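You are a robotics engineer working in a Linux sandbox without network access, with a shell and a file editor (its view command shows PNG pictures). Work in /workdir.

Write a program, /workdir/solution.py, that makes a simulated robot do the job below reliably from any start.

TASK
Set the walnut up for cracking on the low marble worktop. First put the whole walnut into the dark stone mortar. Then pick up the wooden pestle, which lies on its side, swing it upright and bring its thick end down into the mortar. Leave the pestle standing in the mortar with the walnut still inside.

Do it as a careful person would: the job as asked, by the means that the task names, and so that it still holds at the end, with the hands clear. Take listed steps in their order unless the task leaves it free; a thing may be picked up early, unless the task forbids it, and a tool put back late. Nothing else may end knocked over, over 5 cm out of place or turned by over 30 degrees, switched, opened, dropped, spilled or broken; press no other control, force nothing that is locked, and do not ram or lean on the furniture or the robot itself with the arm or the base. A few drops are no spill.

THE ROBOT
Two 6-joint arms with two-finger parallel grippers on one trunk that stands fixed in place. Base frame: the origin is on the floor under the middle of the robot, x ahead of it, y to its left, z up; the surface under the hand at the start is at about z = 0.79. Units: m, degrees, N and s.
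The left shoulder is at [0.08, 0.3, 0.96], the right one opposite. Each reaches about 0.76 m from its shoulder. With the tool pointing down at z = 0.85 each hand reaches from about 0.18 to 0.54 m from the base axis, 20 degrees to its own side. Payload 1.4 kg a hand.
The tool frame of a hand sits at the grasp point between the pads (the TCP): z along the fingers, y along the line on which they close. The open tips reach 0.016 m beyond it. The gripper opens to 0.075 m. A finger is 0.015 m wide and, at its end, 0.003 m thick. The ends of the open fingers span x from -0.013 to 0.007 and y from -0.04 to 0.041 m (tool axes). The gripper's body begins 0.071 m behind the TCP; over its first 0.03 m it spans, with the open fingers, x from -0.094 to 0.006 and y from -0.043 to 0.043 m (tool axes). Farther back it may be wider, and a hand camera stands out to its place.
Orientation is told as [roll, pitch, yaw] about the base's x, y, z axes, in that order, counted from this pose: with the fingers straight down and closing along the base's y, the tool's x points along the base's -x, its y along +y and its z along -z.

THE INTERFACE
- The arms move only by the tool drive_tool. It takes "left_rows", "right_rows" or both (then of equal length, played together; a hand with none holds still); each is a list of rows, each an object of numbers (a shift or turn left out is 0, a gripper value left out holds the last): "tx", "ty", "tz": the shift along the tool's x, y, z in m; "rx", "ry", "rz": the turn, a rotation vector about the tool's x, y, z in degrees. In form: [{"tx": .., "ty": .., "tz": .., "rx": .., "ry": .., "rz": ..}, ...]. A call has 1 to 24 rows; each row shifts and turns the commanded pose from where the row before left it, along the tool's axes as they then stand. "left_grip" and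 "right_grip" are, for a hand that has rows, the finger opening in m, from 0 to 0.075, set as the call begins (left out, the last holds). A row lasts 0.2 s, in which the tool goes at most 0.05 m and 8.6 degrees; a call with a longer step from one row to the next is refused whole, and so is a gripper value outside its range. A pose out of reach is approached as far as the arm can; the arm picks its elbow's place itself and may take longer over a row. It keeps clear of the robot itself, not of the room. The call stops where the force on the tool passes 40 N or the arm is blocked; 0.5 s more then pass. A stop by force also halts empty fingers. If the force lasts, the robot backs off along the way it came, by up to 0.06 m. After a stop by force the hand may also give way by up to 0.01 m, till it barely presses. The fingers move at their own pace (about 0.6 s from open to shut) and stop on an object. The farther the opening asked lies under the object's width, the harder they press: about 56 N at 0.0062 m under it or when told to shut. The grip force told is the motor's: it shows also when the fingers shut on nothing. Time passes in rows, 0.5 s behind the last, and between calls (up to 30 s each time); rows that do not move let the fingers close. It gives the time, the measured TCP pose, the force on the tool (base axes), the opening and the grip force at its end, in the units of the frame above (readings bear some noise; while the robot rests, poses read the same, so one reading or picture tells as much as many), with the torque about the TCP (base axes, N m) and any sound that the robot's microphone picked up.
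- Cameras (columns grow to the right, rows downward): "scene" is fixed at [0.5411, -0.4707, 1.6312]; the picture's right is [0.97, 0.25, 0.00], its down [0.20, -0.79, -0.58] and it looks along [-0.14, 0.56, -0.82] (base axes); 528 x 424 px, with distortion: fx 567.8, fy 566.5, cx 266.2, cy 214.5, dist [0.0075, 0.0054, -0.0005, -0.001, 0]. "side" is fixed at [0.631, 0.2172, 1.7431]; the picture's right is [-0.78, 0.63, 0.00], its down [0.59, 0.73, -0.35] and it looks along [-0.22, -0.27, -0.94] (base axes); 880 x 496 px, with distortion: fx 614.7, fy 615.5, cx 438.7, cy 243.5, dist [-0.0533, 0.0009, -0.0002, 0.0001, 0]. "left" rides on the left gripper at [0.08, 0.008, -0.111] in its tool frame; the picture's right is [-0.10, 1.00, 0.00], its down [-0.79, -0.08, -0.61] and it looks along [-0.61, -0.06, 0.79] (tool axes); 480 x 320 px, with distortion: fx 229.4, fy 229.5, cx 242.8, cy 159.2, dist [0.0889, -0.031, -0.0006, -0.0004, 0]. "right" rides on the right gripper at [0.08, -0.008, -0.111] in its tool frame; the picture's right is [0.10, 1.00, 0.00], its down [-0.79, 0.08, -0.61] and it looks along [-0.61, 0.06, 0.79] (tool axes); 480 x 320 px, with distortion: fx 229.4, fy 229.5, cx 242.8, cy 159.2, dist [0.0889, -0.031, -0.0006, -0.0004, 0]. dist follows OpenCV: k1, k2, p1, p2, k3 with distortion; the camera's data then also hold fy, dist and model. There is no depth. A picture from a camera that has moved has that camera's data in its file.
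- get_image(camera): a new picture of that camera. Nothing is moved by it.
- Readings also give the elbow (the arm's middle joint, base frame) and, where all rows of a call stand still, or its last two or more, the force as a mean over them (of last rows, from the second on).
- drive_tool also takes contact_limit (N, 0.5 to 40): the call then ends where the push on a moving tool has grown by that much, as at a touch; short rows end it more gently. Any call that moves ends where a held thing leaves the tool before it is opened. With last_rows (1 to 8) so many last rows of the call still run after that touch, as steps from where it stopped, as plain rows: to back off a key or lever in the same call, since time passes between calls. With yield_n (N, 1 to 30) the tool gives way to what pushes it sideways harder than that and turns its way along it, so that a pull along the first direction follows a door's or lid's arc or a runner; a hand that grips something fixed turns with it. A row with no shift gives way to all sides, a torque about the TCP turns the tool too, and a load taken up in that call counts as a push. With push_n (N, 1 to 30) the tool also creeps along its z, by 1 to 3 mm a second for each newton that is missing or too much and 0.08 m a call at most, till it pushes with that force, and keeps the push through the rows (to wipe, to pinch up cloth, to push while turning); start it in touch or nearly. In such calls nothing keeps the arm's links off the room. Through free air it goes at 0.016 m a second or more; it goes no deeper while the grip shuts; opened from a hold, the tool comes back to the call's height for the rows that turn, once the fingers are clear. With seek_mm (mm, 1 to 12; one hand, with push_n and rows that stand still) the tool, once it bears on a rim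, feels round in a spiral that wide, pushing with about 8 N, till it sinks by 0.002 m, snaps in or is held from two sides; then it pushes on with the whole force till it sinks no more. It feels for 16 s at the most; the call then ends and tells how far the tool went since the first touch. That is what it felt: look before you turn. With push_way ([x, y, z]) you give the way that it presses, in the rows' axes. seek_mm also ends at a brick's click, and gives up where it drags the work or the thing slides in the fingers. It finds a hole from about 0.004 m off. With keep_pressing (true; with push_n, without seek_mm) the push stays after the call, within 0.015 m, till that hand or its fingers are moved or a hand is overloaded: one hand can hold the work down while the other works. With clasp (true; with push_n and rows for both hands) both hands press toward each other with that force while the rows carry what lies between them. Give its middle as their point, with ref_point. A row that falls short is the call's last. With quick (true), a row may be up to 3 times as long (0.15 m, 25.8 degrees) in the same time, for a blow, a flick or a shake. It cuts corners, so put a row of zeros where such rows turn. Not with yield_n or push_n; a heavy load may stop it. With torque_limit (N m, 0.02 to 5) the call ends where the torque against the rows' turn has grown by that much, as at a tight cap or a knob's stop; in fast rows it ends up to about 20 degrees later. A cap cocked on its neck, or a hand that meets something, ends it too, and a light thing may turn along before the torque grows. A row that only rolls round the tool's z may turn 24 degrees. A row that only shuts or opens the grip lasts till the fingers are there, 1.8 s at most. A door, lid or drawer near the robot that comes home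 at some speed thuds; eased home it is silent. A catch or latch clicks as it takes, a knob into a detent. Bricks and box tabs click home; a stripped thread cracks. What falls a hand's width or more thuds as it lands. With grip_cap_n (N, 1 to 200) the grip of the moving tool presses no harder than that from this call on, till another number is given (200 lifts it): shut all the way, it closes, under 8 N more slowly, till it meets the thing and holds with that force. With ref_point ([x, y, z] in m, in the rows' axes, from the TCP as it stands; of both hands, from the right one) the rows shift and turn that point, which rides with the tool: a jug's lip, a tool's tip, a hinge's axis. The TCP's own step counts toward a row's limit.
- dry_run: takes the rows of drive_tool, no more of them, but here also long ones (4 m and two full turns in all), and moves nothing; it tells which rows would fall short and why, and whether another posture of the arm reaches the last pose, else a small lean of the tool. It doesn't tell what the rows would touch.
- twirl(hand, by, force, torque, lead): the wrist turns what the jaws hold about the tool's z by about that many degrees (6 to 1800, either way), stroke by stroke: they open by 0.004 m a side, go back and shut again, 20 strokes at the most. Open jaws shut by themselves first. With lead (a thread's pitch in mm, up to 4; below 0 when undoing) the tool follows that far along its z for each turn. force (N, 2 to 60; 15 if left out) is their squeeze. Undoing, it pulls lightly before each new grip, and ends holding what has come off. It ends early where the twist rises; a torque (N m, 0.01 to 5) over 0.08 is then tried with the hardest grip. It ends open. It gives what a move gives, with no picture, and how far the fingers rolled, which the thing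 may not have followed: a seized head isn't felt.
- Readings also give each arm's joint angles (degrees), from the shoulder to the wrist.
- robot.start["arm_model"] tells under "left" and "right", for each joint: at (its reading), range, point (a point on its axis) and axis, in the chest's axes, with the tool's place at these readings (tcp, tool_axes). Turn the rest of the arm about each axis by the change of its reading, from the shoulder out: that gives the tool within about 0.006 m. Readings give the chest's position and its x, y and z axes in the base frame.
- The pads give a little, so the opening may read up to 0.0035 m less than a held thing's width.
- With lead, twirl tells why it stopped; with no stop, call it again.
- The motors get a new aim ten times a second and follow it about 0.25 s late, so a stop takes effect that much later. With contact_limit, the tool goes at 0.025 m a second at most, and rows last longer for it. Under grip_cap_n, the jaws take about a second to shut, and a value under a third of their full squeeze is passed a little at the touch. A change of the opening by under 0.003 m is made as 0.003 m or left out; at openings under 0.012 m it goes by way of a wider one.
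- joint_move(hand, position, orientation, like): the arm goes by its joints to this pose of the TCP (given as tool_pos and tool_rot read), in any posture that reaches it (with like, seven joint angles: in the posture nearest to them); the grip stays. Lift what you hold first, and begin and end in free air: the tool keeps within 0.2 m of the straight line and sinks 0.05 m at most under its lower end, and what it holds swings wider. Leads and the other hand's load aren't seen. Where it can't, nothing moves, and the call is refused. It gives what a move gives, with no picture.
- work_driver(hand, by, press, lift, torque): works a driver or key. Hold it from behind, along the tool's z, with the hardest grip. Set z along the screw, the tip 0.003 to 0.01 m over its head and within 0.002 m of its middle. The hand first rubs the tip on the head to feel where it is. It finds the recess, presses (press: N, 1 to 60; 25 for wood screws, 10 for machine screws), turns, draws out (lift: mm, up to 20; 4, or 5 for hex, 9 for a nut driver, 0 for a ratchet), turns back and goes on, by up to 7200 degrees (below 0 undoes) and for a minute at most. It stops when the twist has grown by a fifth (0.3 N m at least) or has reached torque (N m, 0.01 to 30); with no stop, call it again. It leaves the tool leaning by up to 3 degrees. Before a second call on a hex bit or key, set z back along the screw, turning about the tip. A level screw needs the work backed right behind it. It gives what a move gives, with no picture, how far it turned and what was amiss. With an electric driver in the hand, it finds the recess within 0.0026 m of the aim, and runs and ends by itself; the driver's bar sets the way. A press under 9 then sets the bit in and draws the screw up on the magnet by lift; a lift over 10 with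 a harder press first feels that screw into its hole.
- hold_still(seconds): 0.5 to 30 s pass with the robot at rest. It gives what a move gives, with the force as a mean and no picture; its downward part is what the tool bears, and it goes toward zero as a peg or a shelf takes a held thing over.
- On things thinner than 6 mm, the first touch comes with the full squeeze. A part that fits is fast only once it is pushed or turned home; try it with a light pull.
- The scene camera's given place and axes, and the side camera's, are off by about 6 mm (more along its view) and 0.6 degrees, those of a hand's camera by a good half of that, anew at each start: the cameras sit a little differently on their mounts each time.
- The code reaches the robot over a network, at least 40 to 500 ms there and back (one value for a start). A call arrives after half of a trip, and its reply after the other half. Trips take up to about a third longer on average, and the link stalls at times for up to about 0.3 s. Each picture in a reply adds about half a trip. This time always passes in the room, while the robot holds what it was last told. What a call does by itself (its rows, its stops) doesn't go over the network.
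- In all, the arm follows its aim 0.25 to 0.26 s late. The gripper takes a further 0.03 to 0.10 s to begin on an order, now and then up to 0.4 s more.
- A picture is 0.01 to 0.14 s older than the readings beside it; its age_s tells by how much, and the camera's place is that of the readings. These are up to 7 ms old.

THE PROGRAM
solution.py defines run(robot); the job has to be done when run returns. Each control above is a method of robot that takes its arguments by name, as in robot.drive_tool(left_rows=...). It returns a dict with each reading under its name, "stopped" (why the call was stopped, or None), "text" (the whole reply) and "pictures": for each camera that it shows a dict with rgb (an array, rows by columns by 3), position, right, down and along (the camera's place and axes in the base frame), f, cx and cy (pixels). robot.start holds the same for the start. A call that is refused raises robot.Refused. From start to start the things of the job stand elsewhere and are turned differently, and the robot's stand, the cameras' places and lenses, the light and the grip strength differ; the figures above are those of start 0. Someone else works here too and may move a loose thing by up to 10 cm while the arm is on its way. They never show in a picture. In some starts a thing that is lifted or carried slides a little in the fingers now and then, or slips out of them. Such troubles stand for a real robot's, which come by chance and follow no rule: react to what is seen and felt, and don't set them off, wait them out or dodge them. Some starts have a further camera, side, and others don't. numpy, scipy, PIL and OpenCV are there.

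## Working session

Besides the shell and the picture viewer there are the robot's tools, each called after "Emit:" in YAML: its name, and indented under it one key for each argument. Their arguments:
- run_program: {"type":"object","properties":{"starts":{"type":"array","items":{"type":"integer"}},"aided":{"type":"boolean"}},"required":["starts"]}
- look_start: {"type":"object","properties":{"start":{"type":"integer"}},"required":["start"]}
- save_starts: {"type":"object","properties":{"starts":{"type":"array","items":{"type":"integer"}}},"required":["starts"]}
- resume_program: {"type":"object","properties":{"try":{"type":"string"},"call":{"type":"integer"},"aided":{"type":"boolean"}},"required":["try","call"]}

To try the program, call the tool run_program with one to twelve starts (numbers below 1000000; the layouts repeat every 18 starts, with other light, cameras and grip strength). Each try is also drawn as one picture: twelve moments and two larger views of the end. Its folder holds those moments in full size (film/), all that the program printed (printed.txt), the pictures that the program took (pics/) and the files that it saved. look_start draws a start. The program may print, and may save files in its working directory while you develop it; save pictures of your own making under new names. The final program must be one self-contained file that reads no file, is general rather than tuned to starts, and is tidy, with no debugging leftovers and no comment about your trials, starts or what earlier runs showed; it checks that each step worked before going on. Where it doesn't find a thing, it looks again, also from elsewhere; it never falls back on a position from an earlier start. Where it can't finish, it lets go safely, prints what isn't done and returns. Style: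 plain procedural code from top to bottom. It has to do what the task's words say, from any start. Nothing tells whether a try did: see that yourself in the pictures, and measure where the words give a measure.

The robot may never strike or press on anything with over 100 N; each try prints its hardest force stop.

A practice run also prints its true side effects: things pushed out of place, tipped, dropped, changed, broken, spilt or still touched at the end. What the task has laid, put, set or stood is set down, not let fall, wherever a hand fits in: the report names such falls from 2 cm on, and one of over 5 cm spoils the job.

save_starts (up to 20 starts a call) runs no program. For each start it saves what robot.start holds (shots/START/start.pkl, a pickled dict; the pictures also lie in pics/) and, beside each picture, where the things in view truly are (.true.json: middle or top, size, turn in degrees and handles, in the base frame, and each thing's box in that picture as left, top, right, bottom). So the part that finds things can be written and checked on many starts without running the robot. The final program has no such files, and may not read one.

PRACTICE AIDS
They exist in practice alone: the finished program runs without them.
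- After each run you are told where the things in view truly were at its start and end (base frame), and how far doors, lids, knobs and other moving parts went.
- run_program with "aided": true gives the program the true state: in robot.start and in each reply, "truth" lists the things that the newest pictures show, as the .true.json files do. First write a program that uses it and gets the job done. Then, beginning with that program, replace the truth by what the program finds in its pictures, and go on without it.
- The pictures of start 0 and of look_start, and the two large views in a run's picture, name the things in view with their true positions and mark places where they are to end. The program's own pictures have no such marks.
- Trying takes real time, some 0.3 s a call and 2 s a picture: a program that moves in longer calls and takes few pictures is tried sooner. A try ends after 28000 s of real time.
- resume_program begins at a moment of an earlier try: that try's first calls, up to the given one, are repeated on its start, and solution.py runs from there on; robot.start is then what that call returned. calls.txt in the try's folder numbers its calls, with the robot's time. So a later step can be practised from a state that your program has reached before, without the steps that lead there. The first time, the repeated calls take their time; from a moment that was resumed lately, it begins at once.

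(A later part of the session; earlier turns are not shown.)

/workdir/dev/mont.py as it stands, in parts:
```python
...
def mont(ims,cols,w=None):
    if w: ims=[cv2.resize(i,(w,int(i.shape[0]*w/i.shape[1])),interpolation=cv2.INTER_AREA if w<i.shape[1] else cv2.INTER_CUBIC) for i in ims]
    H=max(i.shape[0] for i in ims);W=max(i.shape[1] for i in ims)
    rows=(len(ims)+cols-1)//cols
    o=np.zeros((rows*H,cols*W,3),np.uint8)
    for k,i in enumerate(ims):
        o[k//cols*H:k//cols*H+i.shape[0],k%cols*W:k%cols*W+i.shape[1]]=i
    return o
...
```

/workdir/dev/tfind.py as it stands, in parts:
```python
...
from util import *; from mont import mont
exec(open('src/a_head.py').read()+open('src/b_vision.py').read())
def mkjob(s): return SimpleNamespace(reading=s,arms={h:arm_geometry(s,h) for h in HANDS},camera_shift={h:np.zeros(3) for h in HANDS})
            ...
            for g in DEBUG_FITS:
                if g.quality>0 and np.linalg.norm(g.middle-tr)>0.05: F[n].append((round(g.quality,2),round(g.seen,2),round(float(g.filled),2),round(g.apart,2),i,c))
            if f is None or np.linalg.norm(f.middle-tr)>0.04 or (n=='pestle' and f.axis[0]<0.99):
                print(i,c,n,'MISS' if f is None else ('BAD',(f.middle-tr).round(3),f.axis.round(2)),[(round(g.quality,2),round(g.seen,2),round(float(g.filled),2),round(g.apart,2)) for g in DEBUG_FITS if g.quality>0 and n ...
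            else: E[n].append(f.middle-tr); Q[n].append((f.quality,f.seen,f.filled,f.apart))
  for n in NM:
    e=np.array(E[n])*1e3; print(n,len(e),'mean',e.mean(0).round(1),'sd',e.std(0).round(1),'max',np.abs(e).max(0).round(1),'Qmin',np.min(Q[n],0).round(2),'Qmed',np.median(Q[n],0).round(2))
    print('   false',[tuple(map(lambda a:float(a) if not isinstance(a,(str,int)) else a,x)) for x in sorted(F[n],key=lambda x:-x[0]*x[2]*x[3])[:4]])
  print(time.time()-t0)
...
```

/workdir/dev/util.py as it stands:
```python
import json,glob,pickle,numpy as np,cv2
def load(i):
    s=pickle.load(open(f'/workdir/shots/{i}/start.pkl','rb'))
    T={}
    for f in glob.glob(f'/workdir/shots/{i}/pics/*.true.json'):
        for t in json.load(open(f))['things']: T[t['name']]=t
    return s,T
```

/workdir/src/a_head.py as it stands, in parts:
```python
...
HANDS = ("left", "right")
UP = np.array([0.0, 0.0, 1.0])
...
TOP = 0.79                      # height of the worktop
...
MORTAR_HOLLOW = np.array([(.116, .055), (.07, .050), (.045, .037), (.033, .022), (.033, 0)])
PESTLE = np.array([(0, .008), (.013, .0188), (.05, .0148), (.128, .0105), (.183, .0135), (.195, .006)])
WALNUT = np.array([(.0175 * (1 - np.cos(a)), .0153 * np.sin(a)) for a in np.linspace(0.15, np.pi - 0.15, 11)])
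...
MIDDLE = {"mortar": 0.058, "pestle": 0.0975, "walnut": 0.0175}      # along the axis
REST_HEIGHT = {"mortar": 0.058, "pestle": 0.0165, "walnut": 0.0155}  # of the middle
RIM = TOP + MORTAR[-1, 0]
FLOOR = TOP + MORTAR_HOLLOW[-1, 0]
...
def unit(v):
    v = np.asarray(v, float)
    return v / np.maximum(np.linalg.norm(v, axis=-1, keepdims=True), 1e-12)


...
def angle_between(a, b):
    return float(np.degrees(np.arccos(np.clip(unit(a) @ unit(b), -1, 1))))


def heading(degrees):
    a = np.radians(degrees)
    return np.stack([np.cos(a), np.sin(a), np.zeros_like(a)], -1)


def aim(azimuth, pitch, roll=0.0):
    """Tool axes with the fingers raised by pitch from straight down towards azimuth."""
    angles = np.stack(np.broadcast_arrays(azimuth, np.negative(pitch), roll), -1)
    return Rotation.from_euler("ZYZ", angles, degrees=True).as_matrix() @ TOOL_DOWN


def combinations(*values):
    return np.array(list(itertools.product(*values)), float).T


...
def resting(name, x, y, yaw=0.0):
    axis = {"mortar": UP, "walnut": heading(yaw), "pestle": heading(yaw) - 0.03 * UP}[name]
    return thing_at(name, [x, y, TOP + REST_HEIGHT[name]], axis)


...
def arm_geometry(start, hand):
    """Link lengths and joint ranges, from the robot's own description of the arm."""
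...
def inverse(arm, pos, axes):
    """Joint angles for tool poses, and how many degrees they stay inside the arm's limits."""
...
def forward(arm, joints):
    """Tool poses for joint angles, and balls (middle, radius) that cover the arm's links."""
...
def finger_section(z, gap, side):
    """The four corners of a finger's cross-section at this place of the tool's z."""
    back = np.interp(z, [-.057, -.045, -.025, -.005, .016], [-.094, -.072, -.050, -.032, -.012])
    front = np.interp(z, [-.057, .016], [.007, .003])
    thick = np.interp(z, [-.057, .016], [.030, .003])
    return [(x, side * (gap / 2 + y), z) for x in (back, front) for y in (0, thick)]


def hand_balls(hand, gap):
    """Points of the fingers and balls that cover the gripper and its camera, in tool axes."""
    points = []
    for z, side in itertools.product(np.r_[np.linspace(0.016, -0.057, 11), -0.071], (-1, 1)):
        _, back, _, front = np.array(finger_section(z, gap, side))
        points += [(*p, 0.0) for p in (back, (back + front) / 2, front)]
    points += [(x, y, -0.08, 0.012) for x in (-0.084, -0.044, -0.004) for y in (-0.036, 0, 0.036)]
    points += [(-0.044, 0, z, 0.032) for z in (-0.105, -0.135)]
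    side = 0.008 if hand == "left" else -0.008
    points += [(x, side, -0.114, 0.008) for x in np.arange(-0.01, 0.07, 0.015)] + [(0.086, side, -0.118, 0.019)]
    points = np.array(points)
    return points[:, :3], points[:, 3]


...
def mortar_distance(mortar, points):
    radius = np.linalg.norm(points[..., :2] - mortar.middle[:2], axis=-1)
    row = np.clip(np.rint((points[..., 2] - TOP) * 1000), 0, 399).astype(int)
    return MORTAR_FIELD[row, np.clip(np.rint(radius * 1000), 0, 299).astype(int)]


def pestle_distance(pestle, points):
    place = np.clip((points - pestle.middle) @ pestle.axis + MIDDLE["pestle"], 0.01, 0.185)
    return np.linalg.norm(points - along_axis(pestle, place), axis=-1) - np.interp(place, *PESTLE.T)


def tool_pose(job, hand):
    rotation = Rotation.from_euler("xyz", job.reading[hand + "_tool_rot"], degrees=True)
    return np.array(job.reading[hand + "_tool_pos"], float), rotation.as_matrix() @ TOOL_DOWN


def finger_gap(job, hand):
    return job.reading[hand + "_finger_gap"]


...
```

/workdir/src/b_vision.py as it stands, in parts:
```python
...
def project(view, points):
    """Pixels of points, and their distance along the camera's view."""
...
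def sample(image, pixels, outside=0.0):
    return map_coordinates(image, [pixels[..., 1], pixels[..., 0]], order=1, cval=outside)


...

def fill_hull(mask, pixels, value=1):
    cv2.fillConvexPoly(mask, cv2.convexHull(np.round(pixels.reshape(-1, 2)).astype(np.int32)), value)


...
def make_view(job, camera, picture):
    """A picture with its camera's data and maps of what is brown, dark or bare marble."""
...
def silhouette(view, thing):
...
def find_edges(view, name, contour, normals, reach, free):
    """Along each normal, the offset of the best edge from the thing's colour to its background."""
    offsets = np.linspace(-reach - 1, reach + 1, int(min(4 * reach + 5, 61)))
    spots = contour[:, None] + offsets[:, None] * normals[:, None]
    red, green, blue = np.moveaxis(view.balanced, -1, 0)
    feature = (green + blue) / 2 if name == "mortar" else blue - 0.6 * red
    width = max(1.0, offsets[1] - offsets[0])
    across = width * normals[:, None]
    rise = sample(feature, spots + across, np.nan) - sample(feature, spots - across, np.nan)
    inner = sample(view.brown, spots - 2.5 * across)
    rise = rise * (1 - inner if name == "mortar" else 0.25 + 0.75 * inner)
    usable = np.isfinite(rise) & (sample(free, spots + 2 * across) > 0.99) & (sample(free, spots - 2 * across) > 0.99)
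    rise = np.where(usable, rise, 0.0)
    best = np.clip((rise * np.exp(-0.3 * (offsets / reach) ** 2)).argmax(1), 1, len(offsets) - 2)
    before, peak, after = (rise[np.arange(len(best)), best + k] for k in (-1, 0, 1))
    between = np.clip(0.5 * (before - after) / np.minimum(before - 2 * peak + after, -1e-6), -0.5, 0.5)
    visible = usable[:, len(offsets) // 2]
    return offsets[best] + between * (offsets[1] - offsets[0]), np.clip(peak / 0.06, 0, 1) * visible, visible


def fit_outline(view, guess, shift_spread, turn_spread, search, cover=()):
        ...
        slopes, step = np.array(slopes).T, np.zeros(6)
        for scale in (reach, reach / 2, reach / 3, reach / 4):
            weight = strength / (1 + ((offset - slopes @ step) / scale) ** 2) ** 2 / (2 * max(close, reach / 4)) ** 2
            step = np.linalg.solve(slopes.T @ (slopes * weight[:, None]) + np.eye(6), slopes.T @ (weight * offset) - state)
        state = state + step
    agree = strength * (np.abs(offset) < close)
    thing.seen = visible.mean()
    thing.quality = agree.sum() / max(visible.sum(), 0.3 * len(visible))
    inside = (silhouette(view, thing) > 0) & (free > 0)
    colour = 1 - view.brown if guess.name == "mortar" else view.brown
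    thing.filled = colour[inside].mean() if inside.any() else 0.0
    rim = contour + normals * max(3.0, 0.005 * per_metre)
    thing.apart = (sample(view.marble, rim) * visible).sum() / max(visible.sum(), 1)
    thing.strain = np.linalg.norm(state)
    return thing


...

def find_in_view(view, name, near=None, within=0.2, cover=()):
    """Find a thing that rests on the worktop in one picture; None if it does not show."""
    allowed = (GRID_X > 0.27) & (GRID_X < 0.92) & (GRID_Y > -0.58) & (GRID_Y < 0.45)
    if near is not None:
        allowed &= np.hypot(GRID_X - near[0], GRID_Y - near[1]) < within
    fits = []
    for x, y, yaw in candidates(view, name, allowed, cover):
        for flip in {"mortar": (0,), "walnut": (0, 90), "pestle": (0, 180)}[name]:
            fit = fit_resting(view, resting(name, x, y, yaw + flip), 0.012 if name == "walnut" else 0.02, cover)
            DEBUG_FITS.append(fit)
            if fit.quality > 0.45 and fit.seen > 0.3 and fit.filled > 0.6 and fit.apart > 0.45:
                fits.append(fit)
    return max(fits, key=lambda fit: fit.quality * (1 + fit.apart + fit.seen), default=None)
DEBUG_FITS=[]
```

View /workdir/dev/a.png

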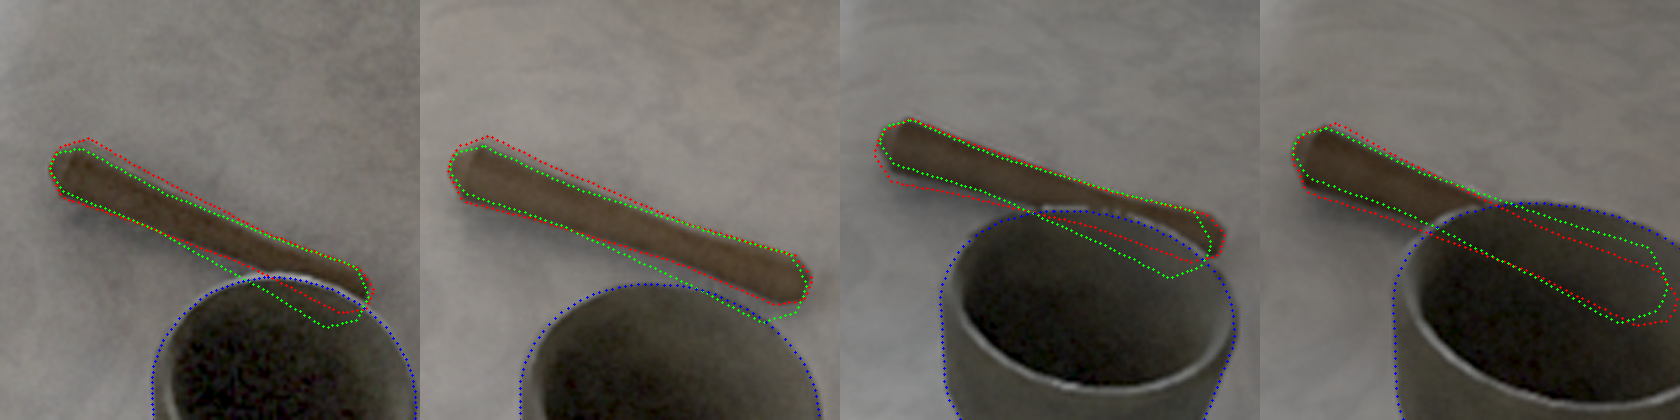

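```bash
cd /workdir && python3 - <<'E'
s=open('src/b_vision.py').read()
a=s.index("    inside = (silhouette(view, thing) > 0)");b=s.index("    rim = contour")
s=s[:a]+'''    mask = silhouette(view, thing)
    margin = np.ones((2 * int(0.008 * per_metre) + 1,) * 2, np.uint8)
    inside, around = mask * free, (cv2.dilate(mask, margin) - mask) * free
    if guess.name == "mortar":
        thing.filled = (inside * (1 - view.brown)).sum() / max(inside.sum(), 1)
    else:
        thing.filled = (inside * view.brown).sum() / max(inside.sum() + (around * view.brown).sum(), 1)
'''+s[b:]
s=s.replace('''def fill_hull(mask, pixels, value=1):
    cv2.fillConvexPoly(mask, cv2.convexHull(np.round(pixels.reshape(-1, 2)).astype(np.int32)), value)''','''def fill_hull(mask, pixels):
    cv2.fillConvexPoly(mask, cv2.convexHull(np.round(pixels.reshape(-1, 2) * 8).astype(np.int32)), 1, shift=3)''')
s=s.replace("key=lambda fit: fit.quality * (1 + fit.apart + fit.seen)","key=certainty")
s=s.replace('''def find_in_view(''','''def certainty(fit):
    return fit.quality * fit.filled ** 2 * fit.apart * fit.seen ** 0.5


def find_in_view(''')
s=s.replace('''    width = max(1.0, offsets[1] - offsets[0])''','''    if name == "pestle":
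        feature = feature - 0.12 * view.brown
    width = max(1.0, offsets[1] - offsets[0])''')
open('src/b_vision.py','w').write(s)
s=open('src/a_head.py').read()
s=s.replace("PESTLE = np.array([(0, .008), (.013, .0188), (.05, .0148), (.128, .0105), (.183, .0135), (.195, .006)])","PESTLE = np.array([(0, .008), (.013, .018), (.045, .0145), (.128, .010), (.183, .0128), (.195, .006)])")
open('src/a_head.py','w').write(s)
s=open('dev/tfind.py').read()
s=s.replace("Q[n].append((f.quality,f.seen,f.filled,f.apart))","Q[n].append((f.quality,f.seen,f.filled,f.apart,certainty(f)))").replace("round(g.apart,2),i,c)","round(g.apart,2),round(certainty(g),2),i,c)").replace("key=lambda x:-x[0]*x[2]*x[3]","key=lambda x:-x[4]").replace("float(a) if","round(float(a),2) if")
open('dev/tfind.py','w').write(s)
E
(python3 dev/tfind.py "range(1,36)" > dev/o1.txt 2>&1 & python3 dev/tfind.py "range(1000,1020)" > dev/o2.txt 2>&1; wait); cat dev/o1.txt dev/o2.txt | sed 's/np.float..//g'
```

```text
8 side walnut MISS []
11 scene pestle ('BAD', array([ 0.001, -0.013, -0.   ]), array([-1.  ,  0.08, -0.03])) [((0.61), (0.8), 0.72, (1.0)), ((0.89), (0.76), 0.81, (1.0)), ((0.82), (0.76), 0.79, (0.99)), ((0.62), (0.79), 0.72, (1.0)), ((0.71), (0.75), 0.69, (0.92))]
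15 scene pestle ('BAD', array([-0.002, -0.012, -0.001]), array([-1.  ,  0.09, -0.03])) [((0.59), (0.9), 0.71, (1.0)), ((0.81), (0.83), 0.75, (1.0)), ((0.56), (0.93), 0.56, (0.96)), ((0.6), (0.83), 0.69, (0.94)), ((0.49), (0.88), 0.67, (0.98)), ((0.65), (0.82), 0.62, (0.93))]
19 scene pestle ('BAD', array([-0.01 ,  0.014, -0.001]), array([-0.99,  0.15, -0.03])) [((0.71), (0.7), 0.74, (1.0)), ((0.85), (0.69), 0.86, (0.96)), ((0.52), (0.67), 0.52, (0.92)), ((0.87), (0.69), 0.85, (0.94))]
32 scene pestle ('BAD', array([-0.   , -0.002, -0.001]), array([-0.99,  0.1 , -0.03])) [((0.54), (0.38), 0.76, (1.0)), ((0.66), (0.4), 0.84, (0.8)), ((0.58), (0.58), 0.55, (0.96)), ((0.59), (0.4), 0.86, (0.79)), ((0.51), (0.4), 0.74, (0.99))]
mortar 70 mean [ 1.2 -0.   1.4] sd [5.9 6.9 1.6] max [13.5 20.9  4.9] Qmin [0.55 0.68 0.72 0.8  0.32] Qmed [0.93 1.   0.92 1.   0.76]
   false [(0.48, 0.83, 1.0, 0.85, 0.37, 3, 'scene'), (0.7, 0.28, 1.0, 1.0, 0.37, 30, 'scene'), (0.67, 0.32, 1.0, 0.96, 0.36, 16, 'side'), (0.39, 1.0, 1.0, 0.88, 0.34, 4, 'scene')]
walnut 69 mean [ 0.6 -0.2 -0.1] sd [6.  8.  0.2] max [15.1 31.6  0.6] Qmin [0.74 0.39 0.68 0.97 0.29] Qmed [0.98 1.   0.87 1.   0.69]
   false [(0.68, 1.0, 0.69, 0.89, 0.29, 10, 'side'), (0.66, 1.0, 0.7, 0.86, 0.28, 10, 'side'), (0.68, 1.0, 0.67, 0.84, 0.26, 24, 'side'), (0.63, 1.0, 0.67, 0.84, 0.24, 24, 'side')]
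pestle 66 mean [ 2.3  0.6 -0.8] sd [6.1 7.  0.3] max [14.5 19.8  1.4] Qmin [0.59 0.79 0.69 0.57 0.3 ] Qmed [0.98 1.   0.84 1.   0.6 ]
   false [(0.9, 0.42, 0.88, 0.94, 0.43, 9, 'side'), (0.72, 0.33, 0.78, 0.97, 0.25, 9, 'side'), (0.71, 1.0, 0.73, 0.59, 0.23, 6, 'scene'), (0.7, 1.0, 0.72, 0.61, 0.22, 12, 'scene')]
59.8584930896759
1000 scene walnut MISS []
1004 scene pestle ('BAD', array([ 0.   , -0.017, -0.   ]), array([-0.99,  0.12, -0.03])) [((0.6), (0.74), 0.75, (1.0)), ((0.69), (0.74), 0.84, (0.9)), ((0.63), (0.79), 0.62, (0.97)), ((0.59), (0.72), 0.71, (0.84)), ((0.51), (0.74), 0.61, (0.91)), ((0.72), (0.74), 0.79, (0.87))]
1013 scene pestle ('BAD', array([-0.002, -0.006, -0.001]), array([-1.  ,  0.08, -0.03])) [((0.54), (0.76), 0.68, (1.0)), ((0.84), (0.72), 0.74, (0.99)), ((0.53), (0.77), 0.63, (0.97)), ((0.77), (0.7), 0.68, (0.9)), ((0.59), (0.75), 0.64, (0.96))]
mortar 40 mean [ 1.2 -0.8  1.6] sd [4.7 6.3 1.4] max [ 9.6 13.8  4.4] Qmin [0.65 1.   0.78 0.84 0.47] Qmed [0.92 1.   0.92 1.   0.77]
   false [(0.43, 1.0, 0.98, 0.83, 0.34, 1019, 'scene'), (0.48, 0.37, 1.0, 1.0, 0.29, 1007, 'side'), (0.39, 0.61, 0.98, 0.97, 0.29, 1012, 'scene'), (0.42, 0.41, 1.0, 1.0, 0.27, 1004, 'side')]
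walnut 39 mean [ 0.7 -1.3 -0.1] sd [5.3 7.5 0.2] max [12.8 17.1  0.5] Qmin [0.74 0.34 0.71 0.93 0.31] Qmed [0.94 1.   0.87 1.   0.71]
   false [(1.0, 0.4, 0.72, 1.0, 0.33, 1006, 'side'), (0.98, 0.4, 0.69, 1.0, 0.3, 1006, 'side'), (0.54, 1.0, 0.72, 0.86, 0.24, 1011, 'side'), (0.55, 1.0, 0.7, 0.86, 0.24, 1011, 'side')]
pestle 38 mean [ 2.1 -0.2 -0.9] sd [5.1 7.2 0.3] max [12.4 16.7  1.4] Qmin [0.6  0.95 0.73 0.59 0.32] Qmed [0.97 1.   0.86 1.   0.62]
   false [(0.92, 0.34, 0.88, 0.98, 0.41, 1005, 'side'), (0.84, 0.38, 0.85, 0.96, 0.36, 1005, 'side'), (0.72, 0.5, 0.7, 1.0, 0.25, 1014, 'side'), (0.78, 0.47, 0.82, 0.63, 0.23, 1009, 'side')]
34.35315823554993
```

```bash
cd /workdir && cat > dev/t3.py <<'E'
import sys; sys.path.insert(0,'dev')
from tfind import *
ims=[]
for i,h in [(0,'left'),(0,'right'),(3,'left'),(3,'right'),(9,'left'),(9,'right')]:
    s,T=load(i); job=mkjob(s); v=make_view(job,h,s['pictures'][h]); p,R=tool_pose(job,h)
    im=(255*(v.rgb[...,::-1]/255)**.55).astype(np.uint8)[95:275,90:400]; im=cv2.resize(im,None,fx=2,fy=2,interpolation=cv2.INTER_CUBIC)
    for side in(-1,1):
        P=np.array([finger_section(z,.075,side) for z in np.linspace(.016,-.057,15)])
        for k,col in enumerate([(0,0,255),(0,255,255),(255,0,0),(0,255,0)]):
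            for q in project(v,p+P[:,k]@R.T)[0]: cv2.circle(im,tuple(((q-[90,95]+.5)*2-.5).round().astype(int).tolist()),1,col,-1)
    ims.append(im)
cv2.imwrite('dev/a.png',mont(ims,2))
E
python3 dev/t3.py
```

```text
(no output)
```

View /workdir/dev/a.png

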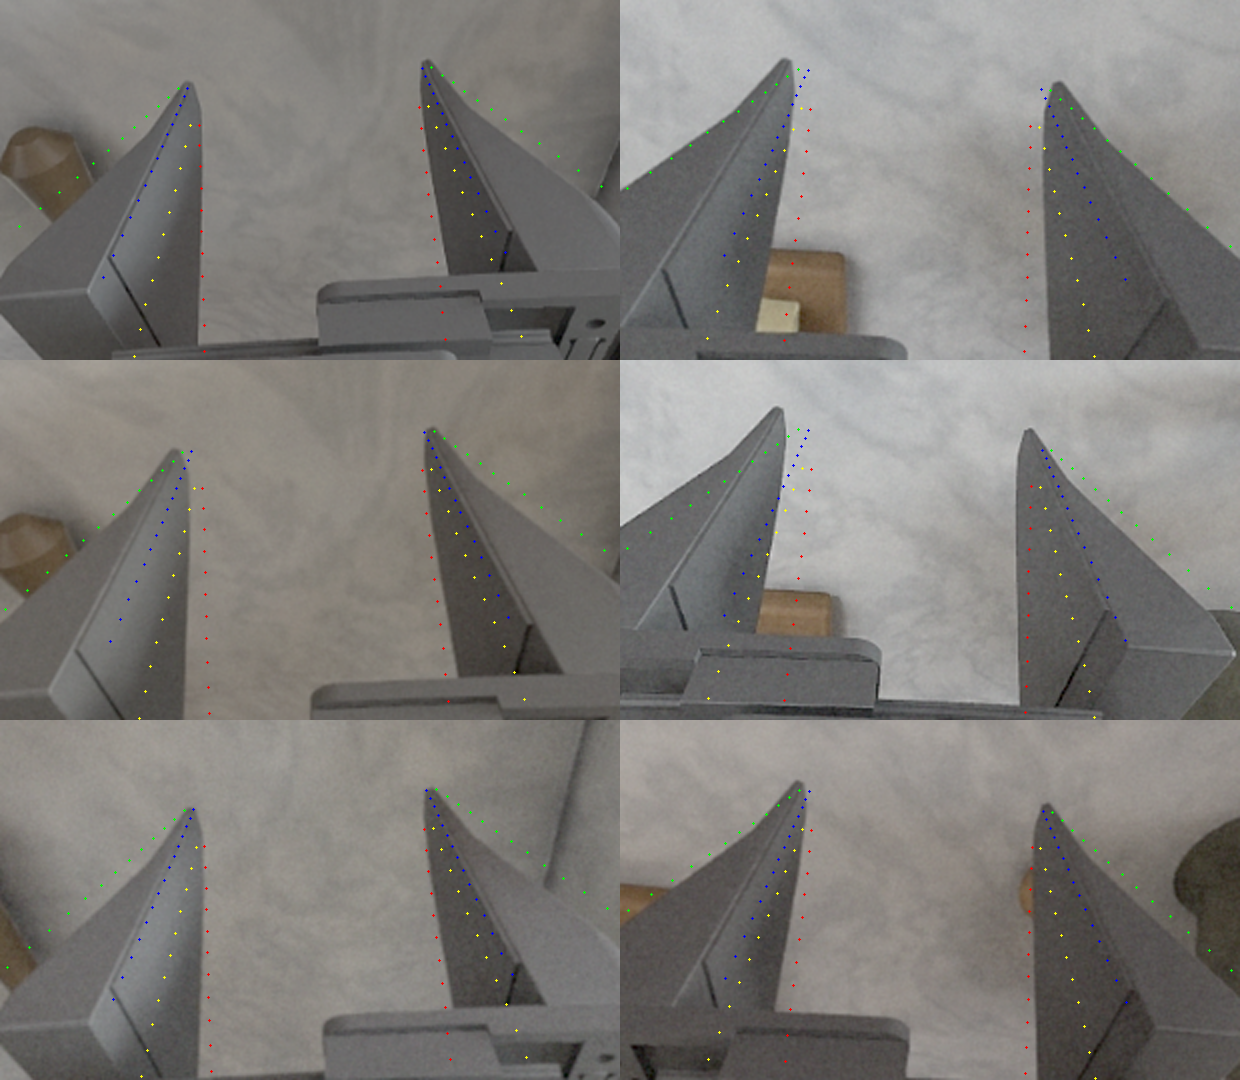

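```bash
cd /workdir && cat >> src/b_vision.py <<'E'


def finger_outline(gap):
    """Points on the fingers' edges as the hand's camera sees them, and the edges' directions, in tool axes."""
    points, directions = [], []
    for side in (-1, 1):
        corners = (FINGER_EDGE + [0, gap / 2, 0]) * [1, side, 1]
        for a, b, count in zip(corners[:-1], corners[1:], (8, 12, 5, 6, 10)):
            points += [a + (b - a) * (k + 0.5) / count for k in range(count)]
            directions += [unit(b - a) * side] * count
    return np.array(points), np.array(directions)


def calibrate_camera(job, view):
    """Find how far a hand's camera sits from its given place, from where the fingers show."""
    pos, axes = tool_pose(job, view.camera)
    points, directions = finger_outline(finger_gap(job, view.camera))
    points = pos + points @ axes.T
    tangents = unit(project(view, points + 0.001 * directions @ axes.T)[0] - project(view, points)[0])
    normals = np.c_[-tangents[:, 1], tangents[:, 0]]
    light = np.log(view.balanced.mean(-1) + 0.05)
    shift = np.zeros(3)
    for step, count, blur in ((0.0012, 11, 1.5), (0.0005, 4, 0.8), (0.0002, 3, 0.4)):
        smooth = cv2.GaussianBlur(light, (0, 0), blur)
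        steps = np.arange(-count, count + 1) * step
        shifts = shift + combinations(steps, steps, 2.2 * steps).T @ view.axes
        pixels = project(view, points - shifts[:, None])[0]
        rise = sample(smooth, pixels + blur * 2 * normals) - sample(smooth, pixels - blur * 2 * normals)
        scores = np.tanh(np.maximum(rise, -0.5 * rise) / 0.4).mean(1)
        shift = shifts[scores.argmax()]
    return axes.T @ shift, scores.max()
E
python3 - <<'E'
s=open('/workdir/src/a_head.py').read()
s=s.replace("RIM = TOP","""# Corners of a finger's outline in its camera, from the outer side round the tip, off the pad's face.
FINGER_EDGE = np.array([(.006, .022, -.045), (.004, .0075, -.013), (.003, .003, .016), (.003, 0, .016),
                        (-.008, 0, .016), (-.04, 0, -.016)])
RIM = TOP""",1)
open('/workdir/src/a_head.py','w').write(s)
E
cat > dev/cal.py <<'E'
import sys; sys.path.insert(0,'dev')
from tfind import *
import tfind
from scipy.optimize import minimize
np.set_printoptions(suppress=True,precision=4,linewidth=200)
V=[]
for i in list(range(36))+list(range(1000,1020)):
    s,T=load(i); job=mkjob(s)
    for h in HANDS: V.append((job,make_view(job,h,s['pictures'][h])))
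free=[(0,1),(1,1),(1,2),(2,1),(2,2),(4,0),(5,0),(2,0)]
def setp(x):
    for (a,b),v in zip(free,x): FINGER_EDGE[a,b]=v/1e3
    FINGER_EDGE[3,2]=FINGER_EDGE[4,2]=FINGER_EDGE[2,2]; FINGER_EDGE[3,0]=FINGER_EDGE[2,0]
x=np.array([FINGER_EDGE[a,b]*1e3 for a,b in free])
L=[cv2.GaussianBlur(np.log(v.balanced.mean(-1)+.05),(0,0),.8) for _,v in V]
for it in range(4):
    R=[calibrate_camera(j,v) for j,v in V]; S=np.array([r[0] for r in R]); sc=np.array([r[1] for r in R])
    print(it,'mean',S.mean(0)*1e3,'L',S[::2].mean(0)*1e3,'R',S[1::2].mean(0)*1e3,'sd',S.std(0)*1e3,'score',np.percentile(sc,[0,5,50]))
    if it==3: break
    S=S-S.mean(0)
    P=[tool_pose(j,v.camera) for j,v in V]
    def cost(x):
        setp(x); pts,d=finger_outline(.0749); t=0
        for (j,v),(p,A),s,l in list(zip(V,P,S,L))[::1]:
            w=p+(pts-s)@A.T; px=project(v,w)[0]; tg=unit(project(v,w+.001*d@A.T)[0]-px); n=np.c_[-tg[:,1],tg[:,0]]
            r=sample(l,px+1.6*n)-sample(l,px-1.6*n); t+=np.tanh(np.maximum(r,-.5*r)/.4).mean()
        return -t/len(V)
    x=minimize(cost,x,method='Powell',bounds=[(v-2.5,v+2.5) for v in x],options=dict(xtol=.05,ftol=1e-3,maxiter=3)).x; setp(x); print(FINGER_EDGE.round(4).tolist())
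print('cam-frame sd',np.std([v.axes@(tool_pose(j,v.camera)[1]@s) for (j,v),s in zip(V,S)],0)*1e3)
ims=[]
for k in list(np.argsort(sc)[:4])+list(np.argsort(-np.linalg.norm(S,axis=1))[:4]):
    j,v=V[k]; p,A=tool_pose(j,v.camera); im=(255*(v.rgb[...,::-1]/255)**.55).astype(np.uint8)[95:235,130:360]; im=cv2.resize(im,None,fx=2,fy=2,interpolation=cv2.INTER_CUBIC)
    for q in project(v,p+(finger_outline(.0749)[0]-S[k])@A.T)[0]: cv2.circle(im,tuple(((q-[130,95]+.5)*2-.5).round().astype(int).tolist()),1,(0,0,255),-1)
    cv2.putText(im,'%.2f %s'%(sc[k],(S[k]*1e3).round(1)),(3,14),0,.5,(0,255,255)); ims.append(im)
cv2.imwrite('dev/a.png',mont(ims,4))
E
time python3 dev/cal.py
```

```text
0 mean [-3.0799 -0.0148  1.8275] L [-2.8992 -0.122   1.3647] R [-3.2606  0.0924  2.2902] sd [2.702  2.2528 3.4648] score [0.3928 0.4299 0.5991]
[[0.006, 0.0221, -0.045], [0.004, 0.0097, -0.0114], [0.0054, 0.0033, 0.0153], [0.0054, 0.0, 0.0153], [-0.0055, 0.0, 0.0153], [-0.0375, 0.0, -0.016]]
1 mean [-0.4077 -0.02    0.8718] L [-0.1802 -0.0126  0.3726] R [-0.6352 -0.0275  1.3709] sd [2.7317 2.2844 3.5229] score [0.3895 0.4486 0.6129]
[[0.006, 0.0219, -0.045], [0.004, 0.0092, -0.0097], [0.0061, 0.0029, 0.0149], [0.0061, 0.0, 0.0149], [-0.003, 0.0, 0.0149], [-0.035, 0.0, -0.016]]
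2 mean [-0.0829 -0.0131  0.4227] L [ 0.143  -0.0222 -0.0796] R [-0.3088 -0.004   0.925 ] sd [2.7433 2.2838 3.5318] score [0.435  0.4893 0.6702]
[[0.006, 0.0218, -0.045], [0.004, 0.0088, -0.0083], [0.0064, 0.0027, 0.0146], [0.0064, 0.0, 0.0146], [-0.0036, 0.0, 0.0146], [-0.0325, 0.0, -0.016]]
3 mean [-0.004  -0.0033  0.2045] L [ 0.2123 -0.0226 -0.2795] R [-0.2204  0.016   0.6885] sd [2.7336 2.2829 3.5059] score [0.4543 0.5116 0.6987]
cam-frame sd [2.2432 2.2222 3.8737]
real	1m8.034s
user	1m2.691s
sys	0m5.455s
```

View /workdir/dev/a.png

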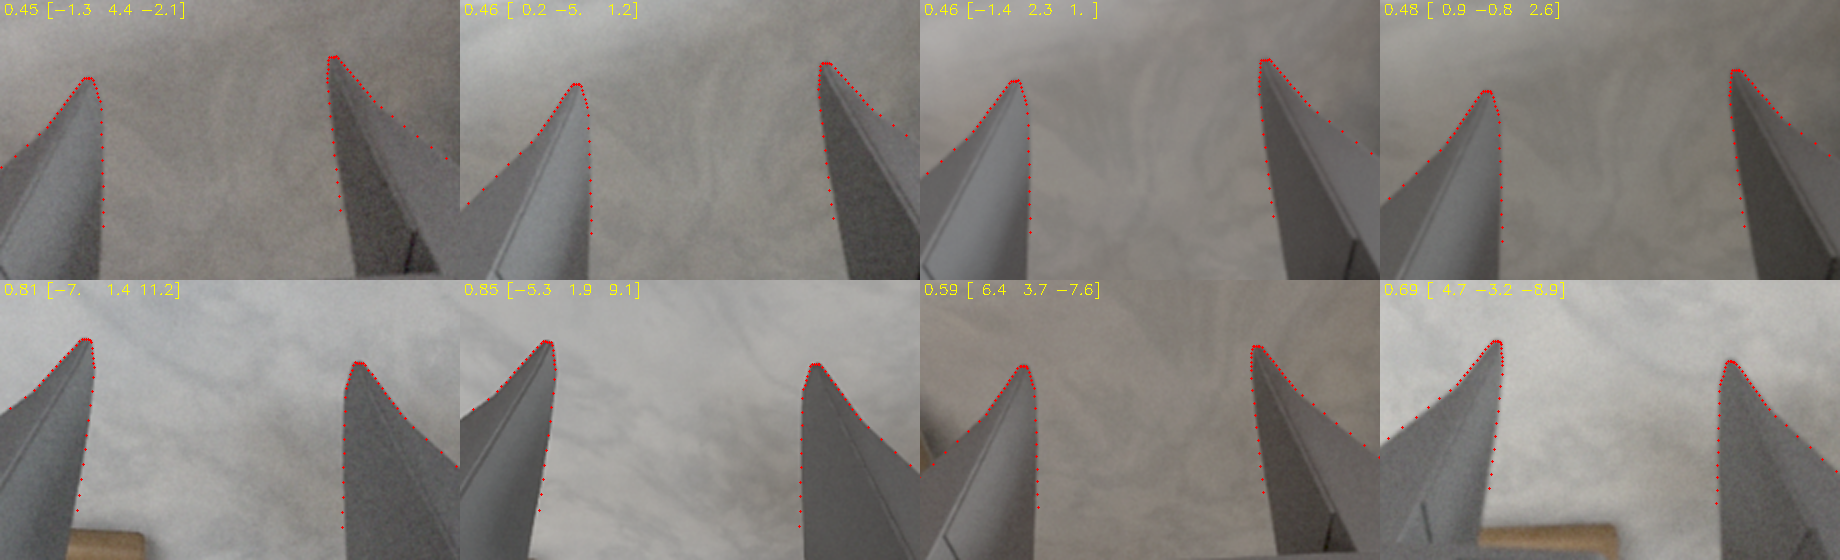

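```bash
cd /workdir && python3 - <<'E'
s=open('src/a_head.py').read()
a=s.index("FINGER_EDGE =");b=s.index("RIM = TOP")
s=s[:a]+"""FINGER_EDGE = np.array([(.006, .0218, -.045), (.004, .0088, -.0083), (.0064, .0027, .0146), (.0064, 0, .0146),
                        (-.0036, 0, .0146), (-.0325, 0, -.016)])
"""+s[b:]
a=s.index("    back = np.interp(z");b=s.index("def hand_balls")
s=s[:a]+"""    back = np.interp(z, [-.057, -.045, -.016, .016], [-.094, -.066, -.034, -.005])
    thick = np.interp(z, [-.057, -.045, -.008, .016], [.029, .022, .009, .003])
    return [(x, side * (gap / 2 + y), z) for x in (back, 0.007) for y in (0, thick)]


"""+s[b:]
open('src/a_head.py','w').write(s)
E
cat > src/c_plan.py <<'E'


# ---------------------------------------------------------------- choosing poses

def room_around(job, points, ignore=(), worktop=True):
    """Distance from points to the worktop, its surroundings and the things on it."""
    x, y, z = np.moveaxis(points, -1, 0)
    room = np.minimum(np.maximum(0.41 - y, z - TOP - 0.13), np.minimum(0.95 - x, np.maximum(x - 0.13, z - 1.0)))
    if worktop:
        room = np.minimum(room, z - TOP)
    for name, thing in job.things.items():
        if name in ignore:
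            continue
        if name == "mortar":
            room = np.minimum(room, mortar_distance(thing, points))
        elif name == "pestle":
            room = np.minimum(room, pestle_distance(thing, points))
        else:
            room = np.minimum(room, np.linalg.norm(points - thing.middle, axis=-1) - MIDDLE["walnut"])
    return room


def hand_room(job, hand, pos, axes, gap, ignore=(), tips_may_touch=False):
    """The least room that the hand and its arm have in each of these poses."""
    points, radii = hand_balls(hand, gap)
    placed = pos[..., None, :] + points @ np.swapaxes(axes, -1, -2)
    room = room_around(job, placed, ignore, worktop=False) - radii
    above = placed[..., 2] - TOP - radii
    room = np.minimum(room, np.where(tips_may_touch & (points[:, 2] > -0.035), 1.0, above)).min(-1)
    _, _, links, link_radii = forward(job.arms[hand], inverse(job.arms[hand], pos, axes)[0])
    return np.minimum(room, (room_around(job, links[..., 7:, :], ignore) - link_radii[7:]).min(-1))


def spare_reach(job, hand, pos, axes):
    return inverse(job.arms[hand], pos, axes)[1]


def bearing(job, hand, point):
    x, y = (point - job.arms[hand].base)[:2]
    return np.degrees(np.arctan2(y, x))


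def grasp_position(point, axes):
    """Where the tool goes to take this point of a lying thing between its pads, the tips just off the worktop."""
    lowest = (np.array(finger_section(0.015, 0.05, 1) + finger_section(0.015, 0.05, -1)) @ np.swapaxes(axes, -1, -2))[..., 2].min(-1)
    pos = point - axes @ PAD
    short = np.maximum(point[..., 2] - 0.0125 - (pos[..., 2] + lowest), 0)
    return pos - (short / np.maximum(-axes[..., 2, 2], 0.5))[..., None] * axes[..., 2]


def approach_way(axes):
    """The way along which the hand backs off from a grasp."""
    return unit(UP - axes[..., 2])


def rate_grasps(job, hand, name, points, axes, gap):
    """Score grasps by their reach and their room on the way in; below zero they are not possible."""
    pos = grasp_position(points, axes)
    spare, room = np.inf, np.inf
    for back in (0.0, 0.025, 0.05):
        there = pos + back * approach_way(axes)
        spare = np.minimum(spare, spare_reach(job, hand, there, axes))
        room = np.minimum(room, hand_room(job, hand, there, axes, gap, ignore=(name,), tips_may_touch=True))
    return np.where((spare > 3) & (room > 0.004), np.minimum(spare, 12) / 12 + np.minimum(room, 0.025) / 0.012, -np.inf)


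def plan_walnut_grasp(job, hand):
    """The best tool axes for taking the walnut, with their score."""
    walnut = job.things["walnut"]
    swing, pitch, roll = combinations(range(-90, 91, 15), range(0, 56, 5), range(-90, 91, 15))
    axes = aim(bearing(job, hand, walnut.middle) + swing, pitch, roll)
    axes = axes[(np.abs(axes[:, 2, 1]) < 0.14) & (axes[:, 2, 0] < 0.3)]
    score = rate_grasps(job, hand, "walnut", walnut.middle, axes, WALNUT_OPENING)
    twist = np.abs(inverse(job.arms[hand], walnut.middle, axes)[0][:, 4:]).sum(-1)
    score -= 2.0 * (1 + axes[:, 2, 2]) + 3 * np.abs(axes[:, 2, 1]) + twist / 300 + 0.2 * np.abs(axes[:, :, 1] @ walnut.axis)
    return axes[score.argmax()], score.max()


def plan_walnut_release(job, hand, grip):
    """The pose that brings the walnut, held at grip in the tool, deepest into the mortar, and its height there."""
    mortar = job.things["mortar"]
    azimuth = bearing(job, hand, mortar.middle)
    pitch, roll, ahead, aside, height = combinations(
        range(10, 86, 5), ROLLS, np.arange(-0.025, 0.036, 0.005), ASIDE, np.arange(FLOOR + 0.017, RIM + 0.02, 0.003))
    axes = aim(azimuth, pitch, roll)
    walnut = np.c_[np.tile(mortar.middle[:2], (len(pitch), 1)), height]
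    walnut += ahead[:, None] * heading(azimuth) + aside[:, None] * heading(azimuth + 90)
    pos = walnut - axes @ grip
    entry = (RIM + 0.03 - height)[:, None] * UP
    good = (mortar_distance(mortar, walnut) > 0.017) & (np.hypot(ahead, aside) < 0.036)
    good &= np.minimum(spare_reach(job, hand, pos, axes), spare_reach(job, hand, pos + entry, axes)) > SPARE
    if not good.any():
        return None, None, np.inf
    pos, axes, height = pos[good], axes[good], height[good]
    room = hand_room(job, hand, pos, axes, WALNUT_RELEASE, ignore=("walnut",))
    cost = np.where(room > ROOM, height - 0.5 * np.minimum(room, 0.01), np.inf)
    best = cost.argmin()
    DBG[:]=[pitch[good][best],roll[good][best],ahead[good][best].round(3),aside[good][best],room[best].round(3)]
    return pos[best], axes[best], height[best] if np.isfinite(cost[best]) else np.inf
PAD=np.array([-0.003,0,0.005]); WALNUT_OPENING=0.065; WALNUT_RELEASE=0.04; SPARE=3; ROOM=0.003; ROLLS=[0]; ASIDE=[0]; DBG=[]
E
cat > dev/tplan.py <<'E'
import sys,time; sys.path.insert(0,'dev')
from util import *; from mont import mont
exec(''.join(open('src/%s.py'%n).read() for n in ['a_head','b_vision','c_plan']))
NM={'mortar':'stone mortar','walnut':'walnut','pestle':'pestle'}
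def mkjob(i):
    s,T=load(i)
    return SimpleNamespace(reading=s,arms={h:arm_geometry(s,h) for h in HANDS},camera_shift={h:np.zeros(3) for h in HANDS},things={n:resting(n,*T[NM[n]]['centre'][:2],T[NM[n]]['yaw']) for n in NM})
if __name__=='__main__':
  for i in range(18):
    job=mkjob(i); o='%2d'%i
    for h in HANDS:
        A,sc=plan_walnut_grasp(job,h); r=np.linalg.norm((job.things['mortar'].middle-job.arms[h].base)[:2])
        o+=' | %s g %.2f tilt %2.0f r %.3f'%(h[0],sc,angle_between(A[:,2],-UP),r)
        for ROLLS,ASIDE in [([0],[0]),([30,60,90,112],[-.02,-.01,0,.01,.02])]:
            DBG.clear(); p,A,z=plan_walnut_release(job,h,PAD); o+=' z %.3f %s'%(z,[float(d) for d in DBG[:3]])
    print(o)
E
time python3 dev/tplan.py
```

```text
 0 | l g -inf tilt  0 r 0.505 z 0.855 [20.0, 0.0, 0.005] z 0.861 [15.0, 30.0, 0.0] | r g 2.77 tilt 30 r 0.510 z 0.855 [20.0, 0.0, 0.005] z 0.861 [15.0, 30.0, 0.0]
 1 | l g -inf tilt  0 r 0.698 z 0.894 [60.0, 0.0, 0.005] z 0.909 [60.0, 30.0, 0.005] | r g 2.33 tilt 40 r 0.663 z 0.882 [55.0, 0.0, 0.025] z 0.900 [50.0, 30.0, 0.005]
 2 | l g 0.63 tilt 50 r 0.512 z 0.855 [20.0, 0.0, 0.005] z 0.861 [15.0, 30.0, 0.0] | r g 2.76 tilt 30 r 0.460 z 0.855 [20.0, 0.0, 0.005] z 0.858 [10.0, 30.0, -0.005]
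 3 | l g 2.90 tilt 20 r 0.660 z 0.882 [55.0, 0.0, 0.025] z 0.900 [50.0, 30.0, 0.01] | r g 2.88 tilt  0 r 0.597 z 0.870 [40.0, 0.0, 0.025] z 0.882 [35.0, 30.0, 0.005]
 4 | l g 2.81 tilt 30 r 0.748 z 0.909 [70.0, 0.0, -0.01] z 0.921 [65.0, 30.0, -0.02] | r g 2.89 tilt  0 r 0.767 z 0.912 [75.0, 0.0, -0.015] z 0.924 [70.0, 30.0, -0.025]
 5 | l g 2.64 tilt 30 r 0.647 z 0.882 [50.0, 0.0, 0.02] z 0.894 [50.0, 30.0, 0.025] | r g 3.05 tilt  0 r 0.618 z 0.873 [45.0, 0.0, 0.025] z 0.888 [40.0, 30.0, 0.01]
 6 | l g -inf tilt  0 r 0.656 z 0.882 [55.0, 0.0, 0.025] z 0.900 [50.0, 30.0, 0.015] | r g 2.83 tilt 20 r 0.659 z 0.882 [55.0, 0.0, 0.025] z 0.900 [50.0, 30.0, 0.01]
 7 | l g 2.80 tilt 20 r 0.682 z 0.888 [60.0, 0.0, 0.025] z 0.903 [55.0, 30.0, 0.01] | r g 3.02 tilt  5 r 0.652 z 0.882 [50.0, 0.0, 0.015] z 0.897 [50.0, 30.0, 0.02]
 8 | l g 1.03 tilt 50 r 0.534 z 0.858 [25.0, 0.0, 0.01] z 0.864 [25.0, 30.0, 0.015] | r g 2.91 tilt  0 r 0.488 z 0.855 [20.0, 0.0, 0.005] z 0.858 [10.0, 30.0, -0.005]
 9 | l g -inf tilt  0 r 0.574 z 0.864 [35.0, 0.0, 0.02] z 0.867 [35.0, 30.0, 0.02] | r g 2.12 tilt 35 r 0.446 z 0.855 [20.0, 0.0, 0.005] z 0.858 [10.0, 30.0, -0.005]
10 | l g 2.63 tilt 35 r 0.747 z 0.909 [70.0, 0.0, -0.01] z 0.921 [65.0, 30.0, -0.02] | r g 2.85 tilt 10 r 0.653 z 0.882 [55.0, 0.0, 0.025] z 0.900 [50.0, 30.0, 0.015]
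11 | l g -inf tilt  0 r 0.708 z 0.897 [65.0, 0.0, 0.015] z 0.912 [60.0, 30.0, 0.0] | r g 2.74 tilt 30 r 0.680 z 0.888 [60.0, 0.0, 0.025] z 0.903 [55.0, 30.0, 0.01]
12 | l g -inf tilt  0 r 0.726 z 0.903 [70.0, 0.0, 0.01] z 0.915 [65.0, 30.0, 0.0] | r g 2.62 tilt 30 r 0.690 z 0.891 [60.0, 0.0, 0.015] z 0.906 [55.0, 30.0, 0.0]
13 | l g 2.83 tilt 25 r 0.719 z 0.900 [65.0, 0.0, 0.005] z 0.915 [65.0, 30.0, 0.005] | r g 2.92 tilt  0 r 0.574 z 0.864 [35.0, 0.0, 0.02] z 0.867 [35.0, 30.0, 0.02]
14 | l g 2.74 tilt 25 r 0.701 z 0.894 [60.0, 0.0, 0.005] z 0.909 [60.0, 30.0, 0.005] | r g 2.91 tilt  5 r 0.696 z 0.894 [60.0, 0.0, 0.005] z 0.909 [60.0, 30.0, 0.015]
15 | l g 2.54 tilt 35 r 0.620 z 0.873 [45.0, 0.0, 0.025] z 0.888 [40.0, 30.0, 0.005] | r g 2.90 tilt  5 r 0.642 z 0.879 [50.0, 0.0, 0.025] z 0.894 [45.0, 30.0, 0.005]
16 | l g 2.60 tilt 35 r 0.678 z 0.888 [60.0, 0.0, 0.025] z 0.903 [55.0, 30.0, 0.01] | r g 2.89 tilt  5 r 0.505 z 0.855 [20.0, 0.0, 0.005] z 0.861 [15.0, 30.0, 0.0]
17 | l g -inf tilt  0 r 0.518 z 0.855 [20.0, 0.0, 0.005] z 0.864 [20.0, 30.0, 0.005] | r g 2.56 tilt 25 r 0.500 z 0.855 [20.0, 0.0, 0.005] z 0.861 [15.0, 30.0, 0.0]
real	0m47.727s
user	0m38.804s
sys	0m9.095s
```

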